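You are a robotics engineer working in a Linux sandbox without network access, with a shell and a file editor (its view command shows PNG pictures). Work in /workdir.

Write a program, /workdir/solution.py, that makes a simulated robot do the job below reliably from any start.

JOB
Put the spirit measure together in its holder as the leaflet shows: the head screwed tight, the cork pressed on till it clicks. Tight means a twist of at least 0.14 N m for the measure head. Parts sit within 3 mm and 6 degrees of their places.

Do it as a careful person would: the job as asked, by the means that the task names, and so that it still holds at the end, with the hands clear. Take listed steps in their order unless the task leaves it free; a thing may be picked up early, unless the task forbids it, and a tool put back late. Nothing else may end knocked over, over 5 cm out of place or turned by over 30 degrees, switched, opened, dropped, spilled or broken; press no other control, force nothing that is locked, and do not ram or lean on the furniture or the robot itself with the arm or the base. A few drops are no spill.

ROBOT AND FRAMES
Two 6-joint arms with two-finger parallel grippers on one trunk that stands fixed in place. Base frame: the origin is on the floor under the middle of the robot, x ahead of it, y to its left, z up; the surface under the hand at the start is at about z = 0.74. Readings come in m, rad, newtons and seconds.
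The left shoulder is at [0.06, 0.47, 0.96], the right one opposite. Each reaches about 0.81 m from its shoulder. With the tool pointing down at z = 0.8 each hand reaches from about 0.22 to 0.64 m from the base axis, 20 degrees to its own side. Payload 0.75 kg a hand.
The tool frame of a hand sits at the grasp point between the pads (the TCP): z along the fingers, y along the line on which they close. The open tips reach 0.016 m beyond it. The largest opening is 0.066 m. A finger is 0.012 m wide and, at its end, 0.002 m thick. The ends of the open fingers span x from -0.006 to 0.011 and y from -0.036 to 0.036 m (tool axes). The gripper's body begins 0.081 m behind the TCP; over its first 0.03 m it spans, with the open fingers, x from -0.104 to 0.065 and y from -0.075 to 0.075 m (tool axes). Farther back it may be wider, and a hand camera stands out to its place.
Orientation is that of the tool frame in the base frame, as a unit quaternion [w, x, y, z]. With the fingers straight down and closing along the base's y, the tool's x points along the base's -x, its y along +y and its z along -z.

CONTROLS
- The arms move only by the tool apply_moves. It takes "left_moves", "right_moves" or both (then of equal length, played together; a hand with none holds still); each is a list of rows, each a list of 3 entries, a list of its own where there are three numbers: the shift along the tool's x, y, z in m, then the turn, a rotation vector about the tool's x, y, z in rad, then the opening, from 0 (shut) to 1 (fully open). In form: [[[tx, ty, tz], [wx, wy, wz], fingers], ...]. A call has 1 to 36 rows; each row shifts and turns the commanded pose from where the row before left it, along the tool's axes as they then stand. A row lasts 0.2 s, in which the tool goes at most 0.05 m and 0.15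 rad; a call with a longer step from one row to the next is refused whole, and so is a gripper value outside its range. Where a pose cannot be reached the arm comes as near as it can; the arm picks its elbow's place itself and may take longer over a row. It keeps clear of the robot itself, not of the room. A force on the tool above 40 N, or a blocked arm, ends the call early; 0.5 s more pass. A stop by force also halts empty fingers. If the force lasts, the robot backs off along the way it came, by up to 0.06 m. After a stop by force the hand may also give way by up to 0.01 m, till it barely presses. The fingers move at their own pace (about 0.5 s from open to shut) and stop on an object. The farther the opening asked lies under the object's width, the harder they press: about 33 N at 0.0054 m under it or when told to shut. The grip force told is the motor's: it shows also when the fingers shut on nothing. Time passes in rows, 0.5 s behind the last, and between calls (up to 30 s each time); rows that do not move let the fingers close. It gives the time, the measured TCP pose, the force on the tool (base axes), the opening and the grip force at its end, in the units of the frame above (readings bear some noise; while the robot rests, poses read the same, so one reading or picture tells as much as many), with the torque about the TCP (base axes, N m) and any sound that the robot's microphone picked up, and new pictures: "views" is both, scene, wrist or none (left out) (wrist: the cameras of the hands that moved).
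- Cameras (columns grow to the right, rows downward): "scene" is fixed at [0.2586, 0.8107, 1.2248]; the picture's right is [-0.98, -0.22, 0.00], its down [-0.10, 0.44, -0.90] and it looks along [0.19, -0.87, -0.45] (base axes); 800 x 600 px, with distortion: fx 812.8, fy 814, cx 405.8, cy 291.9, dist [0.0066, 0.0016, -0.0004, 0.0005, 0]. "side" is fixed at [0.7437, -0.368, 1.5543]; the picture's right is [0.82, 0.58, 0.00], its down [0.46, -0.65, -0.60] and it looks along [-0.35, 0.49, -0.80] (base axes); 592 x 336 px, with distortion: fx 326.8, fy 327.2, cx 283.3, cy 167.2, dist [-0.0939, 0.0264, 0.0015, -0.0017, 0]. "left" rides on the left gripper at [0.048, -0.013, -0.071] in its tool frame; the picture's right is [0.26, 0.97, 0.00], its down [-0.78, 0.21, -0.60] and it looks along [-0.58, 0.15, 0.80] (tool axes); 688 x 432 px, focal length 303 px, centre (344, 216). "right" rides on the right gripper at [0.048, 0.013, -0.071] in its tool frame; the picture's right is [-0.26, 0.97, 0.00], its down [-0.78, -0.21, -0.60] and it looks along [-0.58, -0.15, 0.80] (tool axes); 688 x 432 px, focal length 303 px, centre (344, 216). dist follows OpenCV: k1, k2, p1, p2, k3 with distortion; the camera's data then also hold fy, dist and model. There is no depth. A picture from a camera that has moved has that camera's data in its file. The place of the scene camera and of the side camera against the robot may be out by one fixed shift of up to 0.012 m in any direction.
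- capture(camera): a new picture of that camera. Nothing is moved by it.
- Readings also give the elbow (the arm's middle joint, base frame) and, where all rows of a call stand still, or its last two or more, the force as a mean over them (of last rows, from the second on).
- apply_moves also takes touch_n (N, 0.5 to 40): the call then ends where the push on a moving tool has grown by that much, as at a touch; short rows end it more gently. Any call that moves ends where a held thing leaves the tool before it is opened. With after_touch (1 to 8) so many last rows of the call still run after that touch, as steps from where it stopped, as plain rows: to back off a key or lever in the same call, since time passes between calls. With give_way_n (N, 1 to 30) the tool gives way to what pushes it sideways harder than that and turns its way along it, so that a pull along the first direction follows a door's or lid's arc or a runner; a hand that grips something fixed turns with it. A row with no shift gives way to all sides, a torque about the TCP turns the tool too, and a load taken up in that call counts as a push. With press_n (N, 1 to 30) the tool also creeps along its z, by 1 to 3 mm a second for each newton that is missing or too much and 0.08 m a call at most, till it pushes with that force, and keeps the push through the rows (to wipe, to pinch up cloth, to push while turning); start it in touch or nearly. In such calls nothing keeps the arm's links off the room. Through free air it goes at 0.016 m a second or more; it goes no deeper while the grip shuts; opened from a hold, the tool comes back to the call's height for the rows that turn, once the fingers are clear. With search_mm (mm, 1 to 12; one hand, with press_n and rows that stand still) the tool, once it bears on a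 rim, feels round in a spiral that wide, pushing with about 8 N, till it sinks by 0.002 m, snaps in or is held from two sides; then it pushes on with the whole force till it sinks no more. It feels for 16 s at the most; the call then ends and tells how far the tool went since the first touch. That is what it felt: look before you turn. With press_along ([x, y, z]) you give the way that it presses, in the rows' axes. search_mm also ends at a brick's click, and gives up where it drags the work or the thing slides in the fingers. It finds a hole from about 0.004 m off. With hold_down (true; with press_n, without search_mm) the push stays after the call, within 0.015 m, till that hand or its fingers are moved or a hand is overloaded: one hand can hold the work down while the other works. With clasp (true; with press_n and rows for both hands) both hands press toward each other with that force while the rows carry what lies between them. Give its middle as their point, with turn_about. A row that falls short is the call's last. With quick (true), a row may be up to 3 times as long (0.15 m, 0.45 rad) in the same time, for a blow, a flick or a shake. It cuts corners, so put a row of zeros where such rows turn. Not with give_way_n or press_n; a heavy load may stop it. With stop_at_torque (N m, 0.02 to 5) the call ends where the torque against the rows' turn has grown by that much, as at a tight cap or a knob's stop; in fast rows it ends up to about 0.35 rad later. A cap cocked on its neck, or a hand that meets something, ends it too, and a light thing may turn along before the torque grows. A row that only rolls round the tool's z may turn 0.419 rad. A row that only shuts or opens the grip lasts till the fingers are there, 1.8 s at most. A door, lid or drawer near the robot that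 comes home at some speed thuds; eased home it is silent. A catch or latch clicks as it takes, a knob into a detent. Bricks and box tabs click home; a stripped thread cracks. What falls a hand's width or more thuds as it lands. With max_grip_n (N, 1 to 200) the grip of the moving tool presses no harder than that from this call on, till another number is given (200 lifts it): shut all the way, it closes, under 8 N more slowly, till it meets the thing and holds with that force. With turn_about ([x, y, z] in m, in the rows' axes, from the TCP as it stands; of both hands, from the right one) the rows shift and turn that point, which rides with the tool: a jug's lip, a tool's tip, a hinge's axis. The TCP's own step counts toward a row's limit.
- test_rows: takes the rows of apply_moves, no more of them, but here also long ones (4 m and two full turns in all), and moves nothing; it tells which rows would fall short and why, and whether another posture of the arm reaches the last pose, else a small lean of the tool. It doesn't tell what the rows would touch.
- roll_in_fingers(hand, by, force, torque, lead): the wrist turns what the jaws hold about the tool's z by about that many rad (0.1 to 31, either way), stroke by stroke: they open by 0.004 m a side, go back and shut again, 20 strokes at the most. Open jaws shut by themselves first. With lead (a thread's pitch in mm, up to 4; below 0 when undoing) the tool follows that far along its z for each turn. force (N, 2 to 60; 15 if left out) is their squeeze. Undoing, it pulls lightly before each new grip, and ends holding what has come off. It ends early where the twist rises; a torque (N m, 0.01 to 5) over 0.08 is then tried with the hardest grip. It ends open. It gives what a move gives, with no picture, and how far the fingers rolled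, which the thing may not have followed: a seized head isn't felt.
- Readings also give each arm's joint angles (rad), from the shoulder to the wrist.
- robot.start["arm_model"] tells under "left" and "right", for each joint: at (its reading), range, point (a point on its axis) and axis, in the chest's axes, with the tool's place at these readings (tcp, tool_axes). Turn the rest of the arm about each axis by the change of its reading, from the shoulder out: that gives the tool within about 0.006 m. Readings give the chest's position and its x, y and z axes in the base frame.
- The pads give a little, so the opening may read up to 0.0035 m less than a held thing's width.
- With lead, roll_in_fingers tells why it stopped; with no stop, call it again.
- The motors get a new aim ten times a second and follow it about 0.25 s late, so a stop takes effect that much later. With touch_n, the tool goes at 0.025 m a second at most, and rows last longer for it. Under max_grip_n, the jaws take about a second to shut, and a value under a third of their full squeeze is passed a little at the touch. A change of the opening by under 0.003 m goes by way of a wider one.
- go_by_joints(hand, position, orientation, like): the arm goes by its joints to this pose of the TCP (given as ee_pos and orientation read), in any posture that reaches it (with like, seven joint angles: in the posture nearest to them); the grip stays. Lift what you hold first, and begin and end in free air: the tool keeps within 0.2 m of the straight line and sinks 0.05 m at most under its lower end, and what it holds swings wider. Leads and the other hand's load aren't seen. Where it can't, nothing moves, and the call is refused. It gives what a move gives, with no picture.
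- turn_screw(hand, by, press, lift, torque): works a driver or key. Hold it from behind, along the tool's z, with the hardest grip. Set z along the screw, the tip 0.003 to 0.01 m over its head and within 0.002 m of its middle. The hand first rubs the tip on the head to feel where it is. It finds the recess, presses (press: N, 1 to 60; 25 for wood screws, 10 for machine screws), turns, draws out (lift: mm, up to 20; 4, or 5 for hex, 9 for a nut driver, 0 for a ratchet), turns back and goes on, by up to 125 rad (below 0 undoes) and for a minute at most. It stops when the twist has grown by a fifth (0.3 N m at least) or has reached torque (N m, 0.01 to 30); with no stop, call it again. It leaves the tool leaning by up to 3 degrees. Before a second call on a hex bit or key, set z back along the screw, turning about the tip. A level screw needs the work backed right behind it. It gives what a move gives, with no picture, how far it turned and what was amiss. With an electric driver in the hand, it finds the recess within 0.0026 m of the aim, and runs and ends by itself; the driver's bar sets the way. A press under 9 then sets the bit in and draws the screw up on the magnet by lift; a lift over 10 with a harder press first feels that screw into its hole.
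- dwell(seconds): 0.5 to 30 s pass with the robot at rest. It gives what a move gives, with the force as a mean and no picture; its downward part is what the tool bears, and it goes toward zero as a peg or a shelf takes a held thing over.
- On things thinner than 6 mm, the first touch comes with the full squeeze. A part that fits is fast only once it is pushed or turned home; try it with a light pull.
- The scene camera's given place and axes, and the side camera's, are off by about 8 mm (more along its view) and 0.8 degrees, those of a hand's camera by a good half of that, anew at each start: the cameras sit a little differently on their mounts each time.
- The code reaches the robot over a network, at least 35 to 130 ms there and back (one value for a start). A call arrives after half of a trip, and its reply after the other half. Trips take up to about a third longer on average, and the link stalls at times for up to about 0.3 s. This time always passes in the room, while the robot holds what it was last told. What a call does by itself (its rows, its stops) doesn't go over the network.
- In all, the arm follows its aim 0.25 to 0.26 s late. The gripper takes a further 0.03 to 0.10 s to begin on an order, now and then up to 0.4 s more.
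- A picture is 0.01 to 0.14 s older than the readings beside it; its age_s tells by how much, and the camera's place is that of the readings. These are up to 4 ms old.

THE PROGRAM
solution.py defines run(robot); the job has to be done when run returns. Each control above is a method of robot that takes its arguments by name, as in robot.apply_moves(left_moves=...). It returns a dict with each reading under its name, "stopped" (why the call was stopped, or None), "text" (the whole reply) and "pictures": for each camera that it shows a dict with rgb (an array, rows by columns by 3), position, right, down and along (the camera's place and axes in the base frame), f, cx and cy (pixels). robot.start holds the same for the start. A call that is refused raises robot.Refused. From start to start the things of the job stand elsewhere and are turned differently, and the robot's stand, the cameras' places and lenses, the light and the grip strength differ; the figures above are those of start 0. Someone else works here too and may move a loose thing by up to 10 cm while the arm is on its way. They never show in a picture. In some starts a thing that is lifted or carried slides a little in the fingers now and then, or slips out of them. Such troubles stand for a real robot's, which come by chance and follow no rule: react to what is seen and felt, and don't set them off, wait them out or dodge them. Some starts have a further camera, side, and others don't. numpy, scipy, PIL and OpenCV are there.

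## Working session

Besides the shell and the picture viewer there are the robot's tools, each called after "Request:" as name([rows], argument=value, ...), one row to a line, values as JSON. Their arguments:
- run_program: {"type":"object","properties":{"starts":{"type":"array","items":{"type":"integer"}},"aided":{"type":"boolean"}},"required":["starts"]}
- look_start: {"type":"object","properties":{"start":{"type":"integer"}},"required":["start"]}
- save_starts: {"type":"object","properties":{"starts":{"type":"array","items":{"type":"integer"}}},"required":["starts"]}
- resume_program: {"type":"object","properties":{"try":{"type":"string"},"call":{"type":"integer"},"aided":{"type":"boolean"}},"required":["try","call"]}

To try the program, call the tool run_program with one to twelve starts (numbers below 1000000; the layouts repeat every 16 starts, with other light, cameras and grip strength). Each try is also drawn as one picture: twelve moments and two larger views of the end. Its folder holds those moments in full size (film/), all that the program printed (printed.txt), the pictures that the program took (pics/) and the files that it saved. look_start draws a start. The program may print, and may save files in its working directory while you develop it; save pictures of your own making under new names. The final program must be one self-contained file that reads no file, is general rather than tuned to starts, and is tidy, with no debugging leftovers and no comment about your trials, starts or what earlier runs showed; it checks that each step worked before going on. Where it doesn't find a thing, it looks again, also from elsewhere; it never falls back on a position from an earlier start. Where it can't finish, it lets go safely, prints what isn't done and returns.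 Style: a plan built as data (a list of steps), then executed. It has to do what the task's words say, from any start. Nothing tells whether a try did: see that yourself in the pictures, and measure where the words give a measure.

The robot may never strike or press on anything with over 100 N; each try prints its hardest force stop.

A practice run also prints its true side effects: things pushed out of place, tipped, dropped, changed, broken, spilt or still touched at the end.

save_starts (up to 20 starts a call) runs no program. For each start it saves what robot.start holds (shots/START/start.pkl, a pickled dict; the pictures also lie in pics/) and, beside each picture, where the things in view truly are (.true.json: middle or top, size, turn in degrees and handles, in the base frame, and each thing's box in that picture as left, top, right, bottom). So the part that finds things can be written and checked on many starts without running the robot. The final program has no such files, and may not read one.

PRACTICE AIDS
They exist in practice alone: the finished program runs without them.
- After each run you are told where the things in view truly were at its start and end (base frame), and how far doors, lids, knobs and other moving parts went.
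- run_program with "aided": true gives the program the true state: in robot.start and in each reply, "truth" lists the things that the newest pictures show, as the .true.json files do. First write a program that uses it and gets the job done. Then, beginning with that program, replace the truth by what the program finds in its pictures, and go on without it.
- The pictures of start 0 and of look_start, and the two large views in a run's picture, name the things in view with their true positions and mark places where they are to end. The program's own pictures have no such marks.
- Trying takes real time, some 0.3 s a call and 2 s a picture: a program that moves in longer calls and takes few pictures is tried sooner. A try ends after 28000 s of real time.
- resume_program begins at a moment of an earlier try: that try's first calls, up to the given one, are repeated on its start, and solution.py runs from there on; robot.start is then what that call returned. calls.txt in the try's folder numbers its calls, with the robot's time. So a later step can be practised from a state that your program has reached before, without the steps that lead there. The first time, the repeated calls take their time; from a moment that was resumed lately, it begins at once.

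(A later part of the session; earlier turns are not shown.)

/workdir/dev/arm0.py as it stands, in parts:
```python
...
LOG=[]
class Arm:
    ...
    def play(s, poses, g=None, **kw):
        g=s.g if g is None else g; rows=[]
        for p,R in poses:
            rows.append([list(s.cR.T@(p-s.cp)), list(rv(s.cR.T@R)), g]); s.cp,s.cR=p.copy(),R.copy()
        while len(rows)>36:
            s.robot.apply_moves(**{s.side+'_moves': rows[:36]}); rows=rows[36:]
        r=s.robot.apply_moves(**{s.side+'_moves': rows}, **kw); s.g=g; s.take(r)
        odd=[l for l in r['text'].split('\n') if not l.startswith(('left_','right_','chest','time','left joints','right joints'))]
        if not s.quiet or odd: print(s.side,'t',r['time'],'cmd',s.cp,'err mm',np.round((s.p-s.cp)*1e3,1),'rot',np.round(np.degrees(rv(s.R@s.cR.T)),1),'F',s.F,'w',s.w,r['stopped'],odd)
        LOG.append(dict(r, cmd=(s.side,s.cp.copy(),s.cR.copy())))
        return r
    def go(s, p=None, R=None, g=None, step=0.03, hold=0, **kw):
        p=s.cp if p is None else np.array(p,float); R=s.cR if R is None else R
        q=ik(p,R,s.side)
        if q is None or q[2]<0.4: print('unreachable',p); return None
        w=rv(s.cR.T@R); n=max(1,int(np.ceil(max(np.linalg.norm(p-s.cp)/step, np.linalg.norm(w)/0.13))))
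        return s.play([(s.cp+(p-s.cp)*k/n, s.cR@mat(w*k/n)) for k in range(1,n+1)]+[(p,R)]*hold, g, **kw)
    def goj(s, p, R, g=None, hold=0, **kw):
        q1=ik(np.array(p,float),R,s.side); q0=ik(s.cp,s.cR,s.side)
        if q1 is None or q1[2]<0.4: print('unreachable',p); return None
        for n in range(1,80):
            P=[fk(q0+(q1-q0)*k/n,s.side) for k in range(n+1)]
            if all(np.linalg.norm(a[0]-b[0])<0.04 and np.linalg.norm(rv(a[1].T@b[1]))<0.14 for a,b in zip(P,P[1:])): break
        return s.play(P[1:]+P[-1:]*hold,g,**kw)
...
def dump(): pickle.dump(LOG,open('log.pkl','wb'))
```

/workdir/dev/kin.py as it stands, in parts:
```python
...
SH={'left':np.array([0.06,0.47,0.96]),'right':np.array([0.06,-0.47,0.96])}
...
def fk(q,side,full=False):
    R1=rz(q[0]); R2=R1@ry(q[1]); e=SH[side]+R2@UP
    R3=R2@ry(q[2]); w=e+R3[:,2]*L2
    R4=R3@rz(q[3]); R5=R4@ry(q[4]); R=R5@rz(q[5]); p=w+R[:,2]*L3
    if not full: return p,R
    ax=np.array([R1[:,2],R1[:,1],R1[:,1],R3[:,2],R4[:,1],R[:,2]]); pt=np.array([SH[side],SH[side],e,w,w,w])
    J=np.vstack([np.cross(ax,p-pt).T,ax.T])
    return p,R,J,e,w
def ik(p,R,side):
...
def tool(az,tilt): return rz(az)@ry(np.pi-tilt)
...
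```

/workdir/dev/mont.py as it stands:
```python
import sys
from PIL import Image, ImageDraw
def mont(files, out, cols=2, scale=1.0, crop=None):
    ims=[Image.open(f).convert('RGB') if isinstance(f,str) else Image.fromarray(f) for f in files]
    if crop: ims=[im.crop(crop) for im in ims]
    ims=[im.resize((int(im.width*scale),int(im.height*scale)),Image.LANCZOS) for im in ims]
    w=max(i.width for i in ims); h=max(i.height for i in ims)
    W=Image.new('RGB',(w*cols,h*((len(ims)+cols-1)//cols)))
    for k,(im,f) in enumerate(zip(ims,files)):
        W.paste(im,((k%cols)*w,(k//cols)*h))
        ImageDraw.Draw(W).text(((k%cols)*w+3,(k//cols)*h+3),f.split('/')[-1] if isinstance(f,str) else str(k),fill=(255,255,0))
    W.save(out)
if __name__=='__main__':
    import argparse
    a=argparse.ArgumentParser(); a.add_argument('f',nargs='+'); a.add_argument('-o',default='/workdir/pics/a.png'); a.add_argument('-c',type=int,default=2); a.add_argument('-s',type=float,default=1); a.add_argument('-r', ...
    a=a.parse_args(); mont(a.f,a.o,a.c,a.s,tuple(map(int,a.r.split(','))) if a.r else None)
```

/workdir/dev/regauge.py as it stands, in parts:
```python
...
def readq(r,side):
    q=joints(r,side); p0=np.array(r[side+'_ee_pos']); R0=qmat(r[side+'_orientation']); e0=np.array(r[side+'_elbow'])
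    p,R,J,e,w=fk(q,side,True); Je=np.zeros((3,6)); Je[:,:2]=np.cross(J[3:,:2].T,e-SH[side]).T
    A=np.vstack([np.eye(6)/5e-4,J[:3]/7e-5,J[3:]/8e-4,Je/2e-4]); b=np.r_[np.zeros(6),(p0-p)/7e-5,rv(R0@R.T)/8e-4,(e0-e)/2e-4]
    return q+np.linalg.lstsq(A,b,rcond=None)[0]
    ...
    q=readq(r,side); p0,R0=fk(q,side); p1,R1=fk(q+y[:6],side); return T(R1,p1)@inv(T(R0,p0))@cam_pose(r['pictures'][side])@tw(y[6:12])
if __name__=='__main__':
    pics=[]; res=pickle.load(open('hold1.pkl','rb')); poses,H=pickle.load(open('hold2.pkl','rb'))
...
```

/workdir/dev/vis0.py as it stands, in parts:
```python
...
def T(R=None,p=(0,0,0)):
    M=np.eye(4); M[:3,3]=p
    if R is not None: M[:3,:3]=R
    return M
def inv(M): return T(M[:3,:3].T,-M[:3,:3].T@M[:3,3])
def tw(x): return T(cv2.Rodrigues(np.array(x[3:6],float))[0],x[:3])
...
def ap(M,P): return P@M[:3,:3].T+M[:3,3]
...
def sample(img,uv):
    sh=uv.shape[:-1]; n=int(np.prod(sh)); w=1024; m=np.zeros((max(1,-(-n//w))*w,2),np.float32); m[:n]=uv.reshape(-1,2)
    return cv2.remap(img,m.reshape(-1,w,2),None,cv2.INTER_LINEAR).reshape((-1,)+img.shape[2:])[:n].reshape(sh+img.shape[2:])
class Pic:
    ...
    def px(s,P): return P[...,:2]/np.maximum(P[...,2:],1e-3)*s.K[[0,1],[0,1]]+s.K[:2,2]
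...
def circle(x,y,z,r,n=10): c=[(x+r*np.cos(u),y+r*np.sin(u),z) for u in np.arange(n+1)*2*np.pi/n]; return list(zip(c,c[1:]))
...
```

View /workdir/pics/a.png

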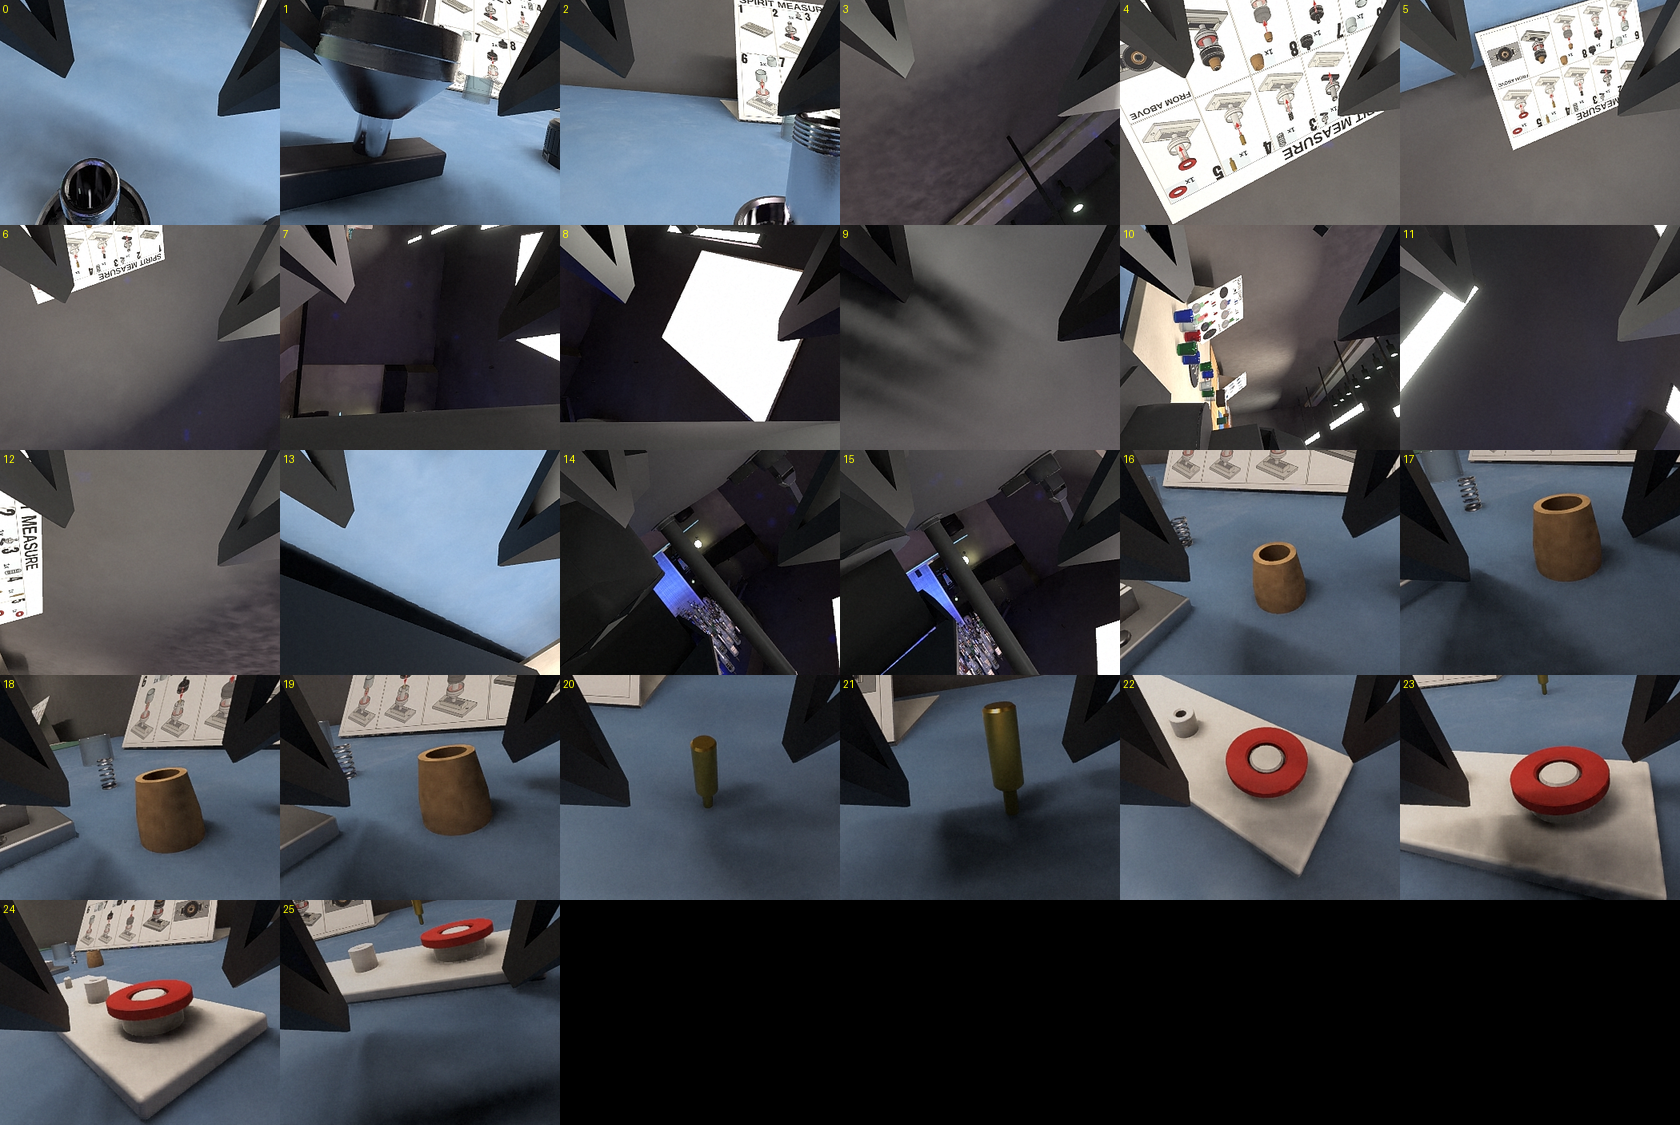

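```bash
cd /workdir/dev; python3 - <<'EOF'
import pickle,sys
from kin import *
L=pickle.load(open('../runs/006_start0/log.pkl','rb'))
C=[r['ctl'] for r in L if 'ctl' in r and r['cmd'][0]=='right'][:27]
for k,(qt,q,q2,e2,lead) in enumerate(C):
    print(k%3,' | '.join('%5.1f %5.1f %5.1f'%((qt-q)[j]*1e3,(q2-q)[j]*1e3,e2[j]*1e3) for j in range(6)),np.round(qt[[2,4]],2))
r=[r for r in L if r['stopped']][0]; print(r['text'])
EOF
```

```text
0  13.4  19.7  -3.3 |  59.3  60.2   6.1 |   4.6  11.1   2.5 | -75.3 -77.1  -1.2 | -66.3 -66.3  -6.0 | 100.9 110.0  -5.1 [1.21 0.44]
1  -6.3   0.6  -9.8 |  -0.9  -0.1 -27.7 |  -6.5  -4.7 -10.7 |   1.8   0.8   4.0 |   0.0  -3.1  -2.8 |  -9.1  -1.2 -11.9 [1.21 0.44]
2  -6.8  -9.3  -7.4 |  -0.7   0.0 -28.5 |  -1.7  -0.9 -11.6 |   1.0  11.6  -6.6 |   3.1  -0.7   7.9 |  -7.9 -21.5   1.7 [1.21 0.44]
0  14.5  16.9   0.6 |  63.0  70.3  -0.2 | -13.3 -19.0  -5.9 | -52.5 -45.3 -10.2 | -56.0 -53.4  -8.5 |  74.6  69.9   8.7 [1.05 0.49]
1  -2.4  -6.4  -3.4 |  -7.2  -0.6 -35.2 |   5.7   5.5   9.2 |  -7.2  -4.3  -5.9 |  -2.5  -2.0  -6.5 |   4.7   3.8   4.9 [1.05 0.49]
2   4.0   4.3   2.6 |  -6.6   0.7 -42.5 |   0.2   2.9   6.5 |  -2.9   0.5  -9.2 |  -0.5  -0.3  -6.7 |   0.9  -1.7   7.4 [1.05 0.49]
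0  14.7  14.8   2.5 |  63.3  73.5  -3.3 | -18.9 -23.1  -7.4 |  95.9 105.7 -16.4 | -28.0 -25.5  -9.0 | -74.1 -97.5  25.1 [1.33 0.33]
1  -0.2   1.7   0.6 | -10.3  -4.7 -48.1 |   4.2   8.3   5.0 |  -9.8   0.2 -19.2 |  -2.5  -2.1  -6.9 |  23.4  16.1  12.2 [1.33 0.33]
2  -1.8  -1.9  -3.3 |  -5.6  -7.5 -46.1 |  -4.1  -9.4  -6.3 | -10.0 -30.2   0.9 |  -0.4  -0.3  -6.9 |   7.3  20.9  -1.4 [1.33 0.33]
0  11.9  14.8  -0.3 |  69.6  73.3   3.4 | -20.4 -12.3 -14.3 | -78.3 -31.1 -46.3 | -55.5 -60.3  -2.1 | 100.7  53.0  46.3 [1.26 0.12]
1  -2.9  -2.3  -3.9 |  -3.6  -9.6 -40.1 |  -8.0  -2.0 -12.3 | -47.2 -20.3 -26.0 |   4.8   6.3   6.4 |  47.7  26.6  19.7 [1.26 0.12]
2  -0.6  -0.8  -3.8 |   6.0  11.7   1.3 |  -6.0 -10.4  -7.9 | -26.9 -12.4 -40.5 |  -1.5  -2.1  -6.3 |  21.1   3.8  37.1 [1.26 0.12]
0  18.6  18.3   2.9 |  48.7  49.5   0.4 |  19.1  17.6   6.5 | -57.9 -78.9 -19.4 | -74.7 -75.7  -5.3 |  90.2 108.0  19.3 [1.39 0.71]
1   0.3   1.6   1.5 |  -0.8  -2.3 -38.7 |   1.5   3.3   3.2 |  21.1  28.0 -13.5 |   1.0   7.5  -0.1 | -17.8 -31.8  15.7 [1.39 0.71]
2  -1.4  -0.3  -4.8 |   1.5   1.4   1.3 |  -1.9  -4.0  -5.8 |  -6.9 -35.3 -12.2 |  -6.4  -5.3  -7.5 |  14.1  46.6   4.6 [1.39 0.71]
0  16.0  16.1   2.6 |  63.8  58.3   6.8 |  -7.8  -0.1 -13.5 | -176.8 -164.8 -24.2 | -45.5 -53.7   0.8 | 206.1 188.1  22.5 [1.56 0.31]
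1  -0.1   0.2   2.3 |   5.5   0.4   6.5 |  -7.7  -0.2 -13.3 | -12.1  -9.1 -15.1 |   8.2  -1.9  10.1 |  17.9  14.1   8.4 [1.56 0.31]
2  -0.2   0.8   1.3 |   5.2   5.8   5.9 |  -7.5  -2.6 -18.3 |  -2.9  -3.9 -14.2 |  10.1   6.9  13.3 |   3.9   4.8   7.5 [1.56 0.31]
0  23.3  25.5   0.4 |  77.5  77.9   5.5 |  22.6  27.7  -1.9 | -58.1 -61.5 -10.8 | -97.6 -110.1   5.0 | 101.2  97.5  11.1 [2.03 0.63]
1  -2.2  -4.6  -2.4 |  -0.4 -10.3 -28.8 |  -5.1 -10.7 -12.7 |   3.3   0.3 -10.4 |  12.5  19.8   6.0 |   3.7   0.2  10.9 [2.03 0.63]
2   2.4  -0.4   5.4 |   9.9  10.2   5.5 |   5.6  10.1  -1.4 |   3.1   8.2 -15.5 |  -7.4 -19.9   5.1 |   3.4  -3.4  17.7 [2.03 0.63]
0  15.0  18.4   2.1 | 108.0 100.4  13.2 |   8.0  10.4  -3.8 | -492.6 -537.4  30.6 | -27.0 -27.6   5.7 | 530.4 583.5 -35.5 [2.27 0.21]
1  -3.4   0.7  -6.5 |   7.6   0.7  12.5 |  -2.4  -0.4 -14.8 |  44.8  17.2  12.0 |   0.6   0.2   6.0 | -53.2 -24.9 -12.6 [2.27 0.21]
2  -4.1  -5.3  -5.2 |   6.9  10.5   8.9 |  -2.1  -7.2  -9.6 |  27.6  38.2   1.5 |   0.4   0.1   6.3 | -28.3 -36.8  -4.1 [2.27 0.21]
0  20.4  27.0  -1.2 | 126.8 134.7   1.1 |  -2.4   0.3 -12.3 | 142.3 152.8  -9.1 | -85.6 -90.6  10.1 | -118.9 -129.1   6.0 [ 2.49 -0.6 ]
1  -6.6  -2.4  -9.5 |  -7.8  -9.2 -27.5 |  -2.7  -1.8 -10.5 | -10.5 -14.4 -10.3 |   5.0   2.1   9.0 |  10.2  24.1   3.8 [ 2.49 -0.6 ]
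2  -4.2  -6.7  -7.0 |   1.4   5.6   4.7 |  -0.9  -1.5  -9.9 |   3.8  10.0  -4.7 |   3.0   2.6   9.4 | -13.9 -19.1   1.0 [ 2.49 -0.6 ]
time: 45.3
left_ee_pos: [0.3776, 0.3478, 0.8356]
left_orientation: [0.493, 0.102, 0.859, -0.095]
left_contact_force: [2.8, -2.0, -1.7]
left_moment: [-0.17, -0.02, 0.06]
left_grip_width: 0.0661
left_grip_force: 0.1
left_joint angles: [0.428, 0.272, 0.0, 2.772, 0.126, -0.955, 0.058]
left_elbow: [0.1861, 0.413, 1.2329]
right_ee_pos: [0.3288, -0.3011, 0.9979]
right_orientation: [0.093, -0.271, 0.958, 0.029]
right_contact_force: [1.8, 0.3, 1.0]
right_moment: [-0.09, 0.09, 0.02]
right_grip_width: 0.0655
right_grip_force: 0.0
right_joint angles: [0.559, -0.237, 0.0, 2.049, 0.005, 1.136, 0.003]
right_elbow: [0.049, -0.4771, 1.2661]
left joints allow a turn about the tool's z of: [2.967, -2.967]
chest position: [0.0001, -0.0, 0.96]
chest axes: [[1.0, -0.0001, 0.0001], [0.0001, 1.0, 0.0001], [-0.0001, -0.0001, 1.0]]
stops so far: 1, the hardest at 46 N
stopped in row 2 (left hand): the force on the tool passed its limit at 46 N (the readings are from after the stop); the commanded pose is now the measured one
```

```bash
cd /workdir; python3 - <<'EOF'
s=open('dev/arm0.py').read()
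s=s.replace("        odd=[","        if r['stopped'] or 'out of reach' in r['text']: print('RESYNC',r['stopped']); s.cp,s.cR=s.p.copy(),s.R.copy()\n        odd=[").replace("'chest','time',","'chest','time','stops so','hardest',")
open('dev/arm0.py','w').write(s)
EOF
cat > solution.py <<'EOF'
import sys; sys.path.insert(0,'/workdir/dev')
from arm0 import *
from regauge import *
CAL=pickle.load(open('/workdir/dev/cal0.pkl','rb'))
def toread(p,R,side):
    M=inv(T(None,SH[side])@tw(CAL[side][18:24])@T(None,-SH[side]))@T(R,p); q=ik(M[:3,3],M[:3,:3],side)
    return None if q is None else q-CAL[side][:6]
def run(robot):
    L=Arm(robot,'left',True); R=Arm(robot,'right',True)
    R.goj([0.47,-0.05,0.87],tool(0.8,0.5)); q0=ik(R.cp,R.cR,'right')
    for j,amp,st in ((0,.015,.002),(1,.05,.004),(2,.03,.003),(3,.02,.003),(4,.021,.003),(5,.021,.003)):
        n=int(amp/st)
        for k in list(range(1,n))+list(range(n,-n,-1))+list(range(-n,n))+list(range(n,-1,-3)):
            q=q0+np.eye(6)[j]*k*st; R.play([fk(q,'right')]); LOG[-1]['hy']=(j,q)
    R.goj([0.33,-0.3,1.0],tool(0.55,0.2))
    jobs=[(L,'body',(0.409,0.341),[(0.2,.3,.86,.03),(-.3,.2,.85,.03),(-.8,.2,.85,.03),(0.4,.75,.83,.05),(-.3,.8,.82,.05),(0.7,.85,.81,.05),(-0.3,0.1,.85,0.0),(-0.3,0.7,.835,0.0)]),
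      (L,'head',(0.389,0.236),[(0.4,.3,.87,.02),(0.3,.6,.80,.03),(0.6,.85,.795,.04),(0.3,.3,.80,.01)]),
      (L,'chamber',(0.614,0.22),[(-.9,.35,.80,.02),(-.1,.6,.785,.03),(0,.85,.785,.04),(-.1,.85,.785,.02),(0,.5,.775,.0)]),
      (L,'spring',(0.558,0.085),[(-.7,.5,.78,.02),(-1.0,.6,.765,.0),(-1.3,.8,.775,.01),(-1.1,.8,.77,.0)])]
    for A,name,c,V in jobs:
        for az,tilt,z,back in V:
            p=np.r_[c,z]-back*np.array([np.cos(az),np.sin(az),0]); Rm=tool(az,tilt); hi=np.r_[p[:2],0.89]
            qs=[toread(x,Rm,A.side) for x in (p,hi)]
            if any(q is None or q[2]<0.5 for q in qs): print('skip',name,az,tilt); continue
            A.go(*fk(qs[1],A.side)); A.go(*fk(qs[0]+[0,.007,0,0,0,0],A.side),step=0.015,hold=2,views='wrist'); LOG[-1]['tag']=name; A.go(*fk(qs[1],A.side))
    dump()
EOF
```

```text
(no output)
```

Request:
run_program(starts=[0])

```text
start 0: the program ran to its end; ended at 335 s after 325 calls; force stops 0; side effects: none; picture: runs/007_start0/film.png
truly, at the start (base frame, m): measure body middle [0.409, 0.341, 0.787], turned -67.0 degrees; measure spring middle [0.558, 0.085, 0.751], turned 25.0 degrees; brass plunger middle [0.582, -0.217, 0.763], turned -53.0 degrees; red seal middle [0.395, -0.237, 0.76], turned -103.0 degrees; clear chamber middle [0.614, 0.22, 0.758], turned -66.0 degrees; measure head middle [0.389, 0.236, 0.765], turned 154.0 degrees; tapered cork middle [0.536, -0.01, 0.752], turned 179.0 degrees; draining board middle [0.409, -0.177, 0.751], turned -103.0 degrees
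truly, at the end (base frame, m): measure body middle [0.409, 0.341, 0.787], turned -67.0 degrees; measure spring middle [0.558, 0.085, 0.751], turned 25.0 degrees; brass plunger middle [0.582, -0.217, 0.763], turned -53.0 degrees; red seal middle [0.395, -0.237, 0.76], turned -103.0 degrees; clear chamber middle [0.614, 0.22, 0.758], turned -66.0 degrees; measure head middle [0.389, 0.236, 0.765], turned 154.0 degrees; tapered cork middle [0.536, -0.01, 0.752], turned 179.0 degrees; leaflet middle [0.78, 0.072, 0.873], turned -92.0 degrees; draining board middle [0.409, -0.177, 0.751], turned -103.0 degrees
```

```bash
cd /workdir/dev; cat > plot.py <<'EOF'
import numpy as np, cv2
def plot(series,title='',size=(520,330)):
    im=np.full((size[1],size[0],3),255,np.uint8); A=np.vstack([np.c_[x,y] for x,y in series]); lo,hi=A.min(0),A.max(0)+1e-9
    f=lambda x,y:(int(45+(x-lo[0])/(hi[0]-lo[0])*(size[0]-55)),int(size[1]-20-(y-lo[1])/(hi[1]-lo[1])*(size[1]-40)))
    for t in np.linspace(0,1,5):
        v=lo+t*(hi-lo); cv2.putText(im,'%.3g'%v[0],(f(*v)[0]-15,size[1]-4),0,.35,(0,0,0)); cv2.putText(im,'%.3g'%v[1],(0,f(*v)[1]+4),0,.35,(0,0,0))
        cv2.line(im,f(v[0],lo[1]),f(v[0],hi[1]),(225,)*3); cv2.line(im,f(lo[0],v[1]),f(hi[0],v[1]),(225,)*3)
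    for k,(x,y) in enumerate(series):
        c=[(200,0,0),(0,150,0),(0,0,220),(200,120,0),(150,0,150),(0,150,150),(0,0,0)][k%7]; P=[f(a,b) for a,b in zip(x,y)]
        for a,b in zip(P,P[1:]): cv2.line(im,a,b,c,1,cv2.LINE_AA)
        for a in P: cv2.circle(im,a,1,c,-1)
    cv2.putText(im,title,(60,12),0,.45,(0,0,0)); return im
EOF
python3 - <<'EOF'
from regauge import *
from plot import plot
from mont import mont
import glob
L=pickle.load(open(sorted(glob.glob('../runs/*/log.pkl'))[-1],'rb')); out=[]
for j in range(6):
    H=[r for r in L if 'hy' in r and r['hy'][0]==j]; qc=np.array([r['hy'][1] for r in H]); q=np.array([readq(r,'right') for r in H])
    out.append(plot([(np.arange(len(H)),(qc-q)[:,i]*1e3) for i in range(6)]+[(np.arange(len(H)),(qc[:,j]-qc[:,j].mean())*500)],'joint %d lead (r,g,b,o,m,c)'%j))
mont(out,'../pics/a.png',3)
P=[(r.get('tag'),r['pictures'][r['cmd'][0]]['rgb'][::-1,::-1][100:,170:520].copy()) for r in L if r['pictures']]
print([p[0] for p in P]); mont([p[1] for p in P],'/workdir/pics/b.png',6,0.8)
EOF
```

```text
['body', 'body', 'body', 'body', 'body', 'body', 'body', 'body', 'head', 'head', 'head', 'head', 'chamber', 'chamber', 'chamber', 'chamber', 'chamber', 'spring', 'spring', 'spring', 'spring']
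```

View /workdir/pics/a.png

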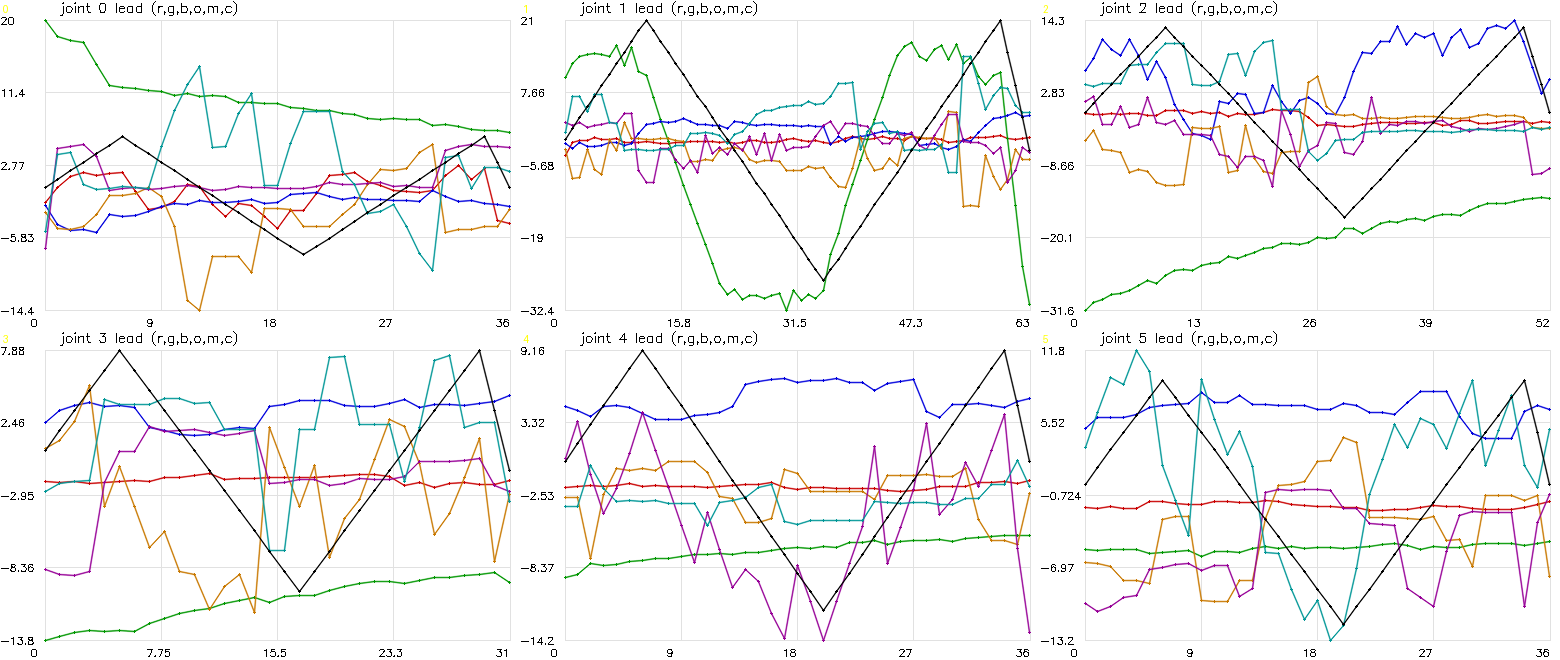

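View /workdir/pics/b.png

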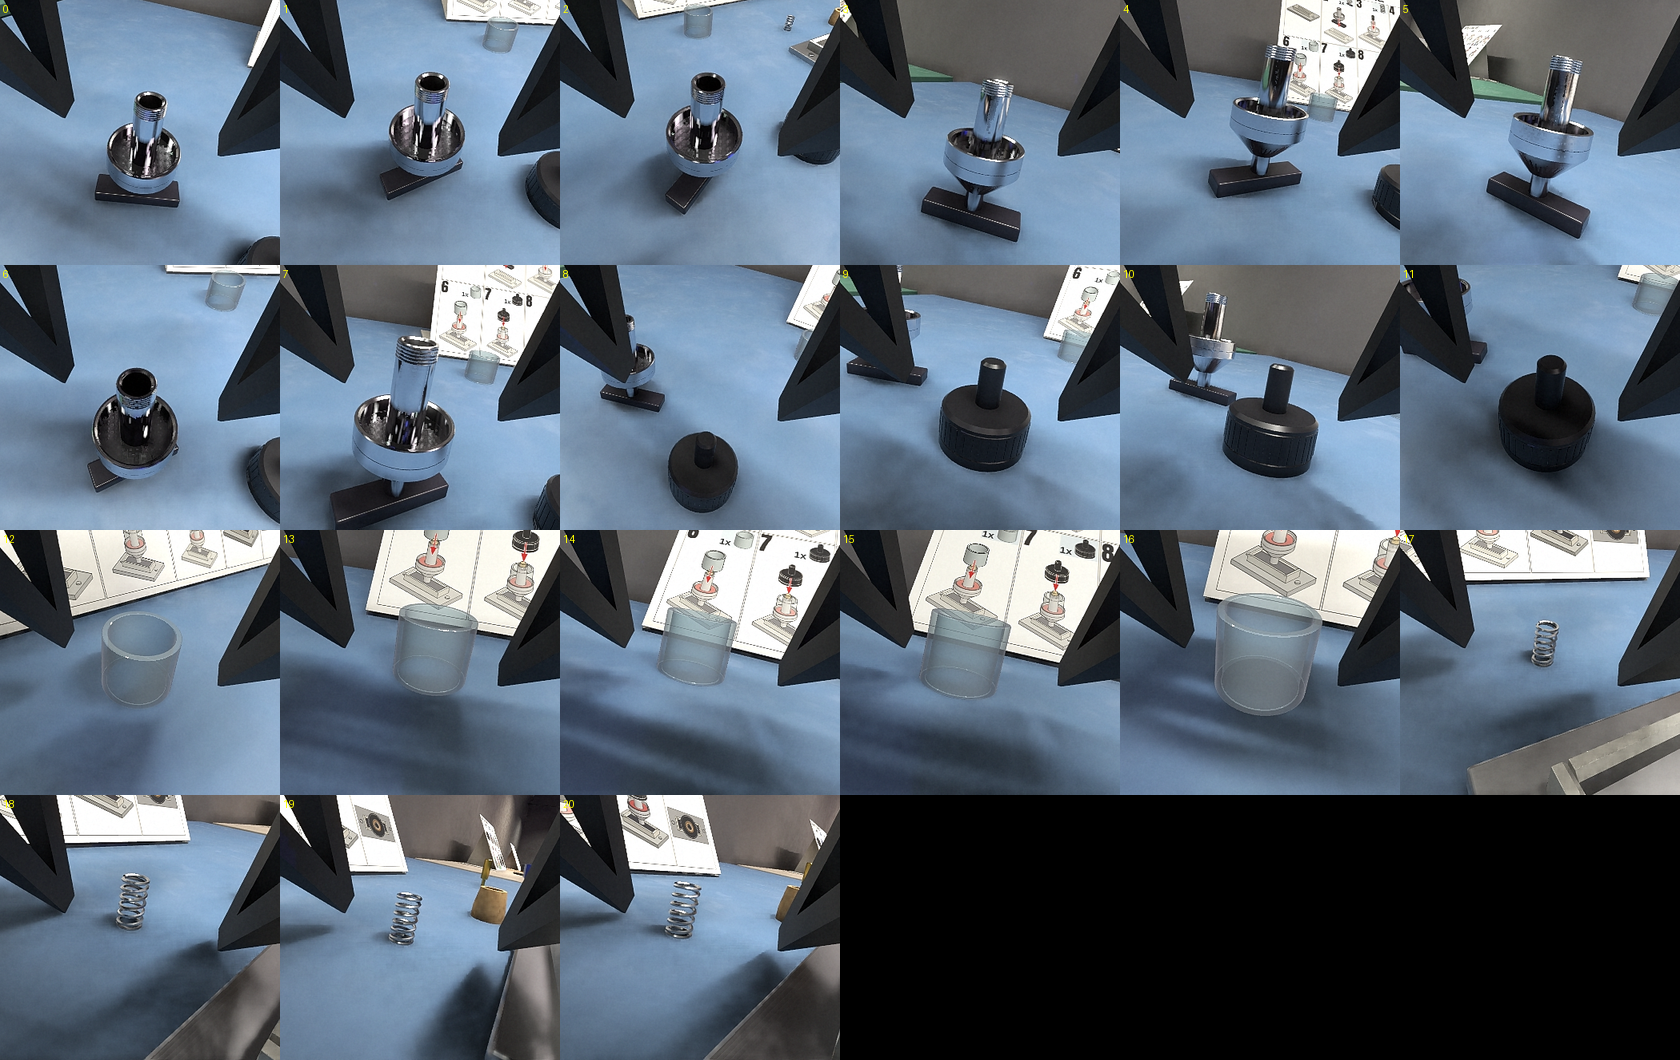

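```bash
cd /workdir/dev; python3 - <<'EOF'
from regauge import *
L=pickle.load(open('../runs/007_start0/log.pkl','rb'))
H=[r for r in L if 'hy' in r and r['hy'][0]==5]+[r for r in L if 'hy' in r and r['hy'][0]==4][:18]
print(H[0]['hy'][1])
for r in H:
    q=readq(r,'right'); s,cp,cR=r['cmd']; print(r['time'],((r['hy'][1]-q)*1e3).round(1),((np.array(r['right_ee_pos'])-cp)*1e3).round(1),r['right_joint angles'][4:],r['right_contact_force'],r['right_moment'])
EOF
```

```text
[ 0.7969  0.6053  1.4047  0.0025  0.6316 -0.0017]
190.2 [ -1.8  -5.4   5.   -6.6 -10.1   3.4] [-1.8  0.8 -2.3] [0.009, 0.642, -0.005] [-1.2, -1.3, -0.2] [-0.06, 0.03, -0.01]
191.1 [ -1.9  -5.5   5.9  -6.6 -10.8   6.4] [-1.8  0.9 -2.1] [0.009, 0.642, -0.005] [-2.4, -1.2, -0.5] [-0.04, 0.03, 0.0]
191.9 [ -1.7  -5.4   6.   -6.9 -10.3   9.4] [-1.7  0.9 -2. ] [0.009, 0.642, -0.005] [-1.7, -0.6, 0.2] [-0.12, 0.08, 0.06]
192.7 [-1.9 -5.4  5.9 -8.1 -9.5  8.8] [-1.8  1.2 -1.9] [0.01, 0.641, -0.002] [-0.7, 0.5, -0.2] [-0.17, 0.06, 0.05]
193.6 [-1.9 -5.4  6.2 -8.1 -9.4 11.8] [-1.7  1.3 -1.8] [0.01, 0.641, -0.002] [-0.7, -0.6, -0.9] [-0.16, 0.05, 0.06]
194.5 [-1.3 -5.8  6.8 -8.3 -7.1  9.9] [-1.   1.5 -1.6] [0.01, 0.639, 0.003] [0.8, 0.3, -0.1] [-0.1, 0.1, -0.02]
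195.3 [-1.3 -5.7  6.9 -2.8 -7.   1.8] [-0.5  1.1 -1.5] [0.005, 0.639, 0.014] [-1.7, -1.9, -0.9] [0.07, -0.04, 0.01]
196.2 [-1.5 -5.6  7.  -2.6 -6.7 -1.2] [-0.5  1.2 -1.4] [0.005, 0.639, 0.014] [-0.9, -0.3, -1.0] [0.06, -0.04, -0.01]
197.0 [-1.6 -5.5  7.2 -2.6 -6.7 -4.2] [-0.5  1.3 -1.3] [0.005, 0.639, 0.014] [-0.7, -1.8, 0.3] [0.01, -0.02, 0.0]
197.8 [-1.5 -6.   8.1 -9.8 -7.2  9.2] [-1.   1.9 -1.3] [0.012, 0.639, -0.002] [0.3, 1.3, -0.5] [-0.09, -0.04, 0.04]
198.6 [-1.3 -5.6  7.3 -9.9 -6.8  5.7] [-1.   1.8 -1.3] [0.012, 0.639, -0.002] [1.0, 1.0, -0.6] [-0.07, 0.0, -0.02]
199.5 [-1.3 -5.6  7.3 -9.9 -6.8  2.7] [-1.   1.8 -1.3] [0.012, 0.639, -0.002] [1.2, -0.5, 0.2] [-0.04, 0.0, -0.01]
200.4 [-1.4 -5.7  7.8 -8.1 -9.4  4.7] [-1.2  1.4 -1.4] [0.01, 0.641, -0.007] [-1.1, -1.7, -0.4] [0.09, -0.07, -0.04]
201.2 [-1.4 -5.3  7.1 -8.1 -8.8  1.7] [-1.2  1.4 -1.4] [0.01, 0.641, -0.007] [0.5, 0.6, -0.9] [-0.12, 0.08, 0.02]
202.1 [-1.2 -5.2  7.  -2.7 -0.5 -5.7] [ 0.4  1.9 -0.5] [0.005, 0.632, -0.002] [2.3, 2.5, 0.2] [-0.11, 0.15, -0.01]
202.9 [-1.3 -5.3  7.   0.1 -0.2 -5.8] [ 0.6  1.7 -0.6] [0.002, 0.632, -0.005] [-1.2, -1.7, -0.4] [0.08, -0.02, -0.02]
203.7 [-1.6 -5.2  7.   0.2 -0.3 -8.8] [ 0.5  1.8 -0.5] [0.002, 0.632, -0.005] [-0.4, -1.4, 0.0] [0.14, -0.06, -0.05]
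204.5 [ -1.7  -5.3   7.    0.5  -0.3 -11.4] [ 0.5  1.8 -0.6] [0.002, 0.632, -0.005] [3.7, 2.2, 0.1] [0.0, 0.03, -0.02]
205.4 [-1.7 -5.3  6.6  2.1 -0.2 -9.8] [ 0.5  1.6 -0.7] [0.0, 0.632, -0.01] [1.1, 0.3, -0.5] [0.07, 0.0, -0.07]
206.2 [ -1.7  -5.3   6.6   2.2  -0.3 -13.2] [ 0.5  1.6 -0.7] [0.0, 0.632, -0.01] [-0.4, 0.4, -0.5] [0.08, -0.01, -0.03]
207.0 [ -1.8  -5.3   7.2   4.2  -1.9 -12. ] [ 0.6  1.4 -0.7] [-0.002, 0.634, -0.014] [0.0, 0.2, 0.0] [0.16, -0.07, -0.03]
207.9 [-1.8 -5.2  7.   3.8 -1.9 -7.1] [ 0.5  1.4 -0.7] [-0.002, 0.634, -0.016] [0.6, 0.3, -0.2] [0.07, 0.01, -0.05]
208.7 [-2.1 -5.1  6.4 -2.7 -3.2 -0.7] [-0.5  1.7 -1. ] [0.005, 0.635, -0.019] [-2.0, -1.2, -1.0] [0.16, -0.14, -0.02]
209.5 [-2.1 -5.   6.4 -2.7 -3.2  2.3] [-0.5  1.7 -0.9] [0.005, 0.635, -0.019] [-1.8, -0.9, 0.0] [0.08, -0.14, 0.01]
210.4 [-2.  -4.9  6.2 -2.6 -3.3  5.3] [-0.5  1.6 -0.9] [0.005, 0.635, -0.019] [-0.9, -1.0, -0.1] [0.09, -0.12, 0.0]
211.2 [-2.  -5.1  7.2 -2.8 -8.8  3.4] [-0.9  1.2 -1.2] [0.005, 0.641, -0.014] [-3.6, -3.6, -1.3] [0.09, -0.14, 0.04]
212.1 [-1.8 -5.4  8.2 -2.8 -9.5  5.8] [-0.8  1.2 -1.1] [0.005, 0.641, -0.014] [-2.5, -3.2, -1.0] [0.1, -0.12, 0.02]
212.9 [ -1.6  -5.1   8.2  -2.6 -10.3   5.3] [-0.8  1.  -1. ] [0.005, 0.642, -0.01] [-3.6, -3.0, -1.1] [0.12, -0.09, 0.04]
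213.8 [-1.7 -5.2  8.2 -4.7 -5.6  3.3] [-0.4  1.8 -0.6] [0.007, 0.637, -0.005] [2.8, 2.2, 0.7] [-0.2, 0.09, 0.04]
214.6 [-1.7 -5.2  6.  -4.5 -2.5  6.3] [-0.5  1.7 -1.1] [0.007, 0.634, -0.005] [3.5, 3.0, 1.3] [-0.16, 0.06, 0.03]
215.5 [-1.8 -5.   4.6 -6.9 -2.2  9.1] [-1.   1.7 -1.5] [0.009, 0.634, -0.005] [3.3, 4.9, 0.7] [-0.14, 0.08, 0.01]
216.3 [-1.9 -4.9  4.1 -0.8 -2.2  1.8] [-0.6  1.2 -1.6] [0.003, 0.634, 0.005] [1.2, 0.7, -0.1] [-0.04, 0.13, -0.05]
217.2 [-1.9 -4.9  4.1 -0.8 -2.2  4.8] [-0.6  1.2 -1.6] [0.003, 0.634, 0.005] [0.6, 0.5, -0.7] [-0.02, 0.12, -0.02]
218.0 [-1.9 -4.9  4.1 -0.8 -2.2  7.8] [-0.6  1.2 -1.6] [0.003, 0.634, 0.005] [0.5, 0.3, -0.2] [-0.04, 0.05, -0.01]
218.8 [ -1.8  -5.1   6.5  -1.2 -10.3   1.8] [-1.1  0.6 -1.6] [0.003, 0.642, 0.014] [-3.8, -4.1, -1.8] [0.12, -0.13, -0.02]
219.8 [-1.5 -4.9  7.  -0.8 -3.1 -0.1] [ 0.1  1.5 -0.6] [0.003, 0.635, 0.007] [0.4, 1.0, -0.9] [-0.03, 0.01, -0.02]
220.7 [-1.3 -4.8  6.6 -7.7 -0.7  4.9] [-0.2  2.2 -0.4] [0.01, 0.632, -0.007] [3.8, 3.1, 0.6] [-0.17, 0.1, 0.03]
159.2 [-2.  -9.2  4.6 -2.8  0.4 -3.4] [-0.5  1.6 -3.7] [0.005, 0.635, -0.002] [1.2, 1.3, 0.7] [-0.04, 0.03, -0.03]
160.0 [-1.9 -8.9  4.3 -2.7  3.4 -3.4] [-0.2  1.9 -3.4] [0.005, 0.635, -0.002] [2.2, 1.5, -0.1] [0.01, 0.03, 0.01]
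160.8 [-1.8 -8.   3.8 -7.7 -0.9 -0.1] [-1.2  1.5 -3.4] [0.01, 0.642, -0.005] [-2.0, -0.3, -0.7] [0.04, -0.16, 0.06]
161.7 [-1.9 -8.2  4.6 -2.5 -4.  -2. ] [-1.   0.9 -3.6] [0.005, 0.648, -0.003] [-0.4, -1.2, -1.2] [0.13, -0.07, 0.0]
162.5 [-1.8 -8.1  4.7 -0.4 -2.  -3. ] [-0.6  1.  -3.3] [0.003, 0.649, -0.002] [0.3, 0.6, -0.5] [0.07, -0.01, 0.0]
163.3 [-1.6 -7.9  4.5 -0.5  0.8 -3. ] [-0.2  1.3 -2.9] [0.003, 0.649, -0.002] [1.1, 1.5, -0.1] [0.0, 0.07, 0.0]
164.2 [-1.8 -7.8  4.  -0.4  4.1 -3. ] [ 0.1  1.6 -2.7] [0.003, 0.649, -0.002] [3.3, 4.0, 0.2] [-0.07, 0.11, -0.01]
165.0 [-1.7 -7.6  3.5 -0.5  1.1 -3. ] [-0.4  1.2 -3.1] [0.003, 0.649, -0.002] [3.4, 4.1, 0.1] [-0.07, 0.12, -0.05]
165.8 [-1.9 -7.6  3.5  0.2 -1.9 -3.2] [-0.8  0.8 -3.4] [0.002, 0.649, -0.002] [-0.8, -0.1, -0.8] [0.08, 0.0, 0.0]
166.6 [-1.9 -7.5  3.6  0.2 -5.  -3.2] [-1.1  0.4 -3.6] [0.002, 0.649, -0.002] [-0.8, -0.8, -0.9] [0.1, -0.02, 0.0]
167.4 [-1.9 -7.3  3.9  0.2 -8.  -3.2] [-1.4  0.1 -3.6] [0.002, 0.649, -0.002] [-2.7, -2.5, -0.5] [0.15, -0.09, 0.0]
168.3 [-1.9 -7.3  4.  -0.7 -3.9 -5. ] [-1.   0.8 -3.2] [0.003, 0.642, 0.0] [1.3, 2.0, -0.1] [-0.14, 0.1, 0.0]
169.2 [-1.9 -7.3  4.1 -2.6 -6.9 -3.1] [-1.4  0.6 -3.4] [0.005, 0.642, -0.002] [-1.4, -0.8, -0.8] [-0.05, -0.02, 0.02]
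170.1 [ -1.7  -7.3   4.6  -2.8 -10.   -3. ] [-1.7  0.2 -3.6] [0.005, 0.642, -0.002] [-0.9, -1.0, 0.4] [0.0, -0.05, 0.01]
171.0 [-1.7 -7.2  6.4 -4.7 -8.5 -2.7] [-1.3  0.9 -2.7] [0.007, 0.637, -0.002] [-1.2, -0.3, 0.3] [-0.2, 0.12, 0.0]
171.8 [-1.7 -7.1  6.6 -4.8 -9.5 -1.9] [-1.3  0.9 -2.7] [0.007, 0.635, -0.003] [-0.7, -0.3, -1.1] [-0.13, 0.08, 0.03]
172.6 [ -1.5  -7.    6.8  -4.4 -12.1  -1.7] [-1.5  0.5 -2.8] [0.007, 0.635, -0.003] [-0.6, -0.4, 0.3] [-0.07, 0.1, 0.01]
173.5 [ -1.9  -6.9   6.9  -0.5 -14.1  -4.6] [-1.6  0.1 -2.9] [0.003, 0.634, 0.0] [-0.3, -0.3, -0.3] [-0.09, 0.16, 0.0]
```

```bash
cd /workdir/dev; cat > parts1.py <<'EOF'
from regauge import *
from mont import mont
CAL=pickle.load(open('/workdir/dev/cal0.pkl','rb'))
def tooltrue(r,side):
    y=CAL[side]; p,R=fk(readq(r,side)+y[:6],side); return T(None,SH[side])@tw(y[18:24])@T(None,-SH[side])@T(R,p)
def camtrue(r,side): return tooltrue(r,side)@CAL['Mt'][side]@tw(CAL[side][6:12])
POS={'body':(0.409,0.341,.74),'head':(0.389,0.236,.74),'chamber':(0.614,0.22,.74),'spring':(0.558,0.085,.74),'cork':(0.536,-.01,.74),'plunger':(0.582,-.217,.74),'seal':(0.395,-.237,.758)}
def load():
    V={k:[] for k in POS}
    for f,s in (('006','right'),('007','left')):
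        for r in pickle.load(open(f'../runs/{f}_start0/log.pkl','rb')):
            if r.get('tag') in POS and r['cmd'][0]==s and not r['stopped']:
                pic=Pic(r['pictures'][s]); pic.pose=camtrue(r,s); V[r['tag']].append(pic)
    return V
def side(pic,c,R,z0,z1,k):
    M=inv(pic.pose)@T(None,c); eye=inv(M)[:3,3]; d=np.hypot(*eye[:2]); a=np.arctan2(eye[1],eye[0])
    r,z=np.meshgrid(np.arange(-R,R,1/k)*1e-3,np.arange(z1,z0,-1/k)*1e-3); u=a+np.arccos(r/d)
    im=sample(pic.rgb,pic.px(ap(M,np.stack([r*np.cos(u),r*np.sin(u),z],-1)))).copy(); im=(255*(im/255)**0.7).astype(np.uint8)
    for x in range(-R//5*5,R,5):
        for y in range(z0//5*5,z1,5): cv2.circle(im,(int((x+R)*k),int((z1-y)*k)),1,(0,255,0) if x%10==0 and y%10==0 else (255,255,0),-1)
    for y in range(0,z1,10): cv2.putText(im,str(y),(0,int((z1-y)*k)+4),0,.4,(255,255,255))
    return im
if __name__=='__main__':
    V=load()
    A=np.hstack([side(V['body'][i],POS['body'],35,-5,100,8) for i in (3,5,7)])
    B=np.hstack([side(V[n][i],POS[n],R,-5,55,10) for n,i,R in (('head',2,30),('cork',2,16),('plunger',1,12),('spring',3,10),('seal',2,25))])
    W=np.zeros((A.shape[0]+B.shape[0],max(A.shape[1],B.shape[1]),3),np.uint8); W[:A.shape[0],:A.shape[1]]=A; W[A.shape[0]:,:B.shape[1]]=B; mont([W],'../pics/a.png',1)
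EOF
python3 parts1.py
```

```text
(no output)
```

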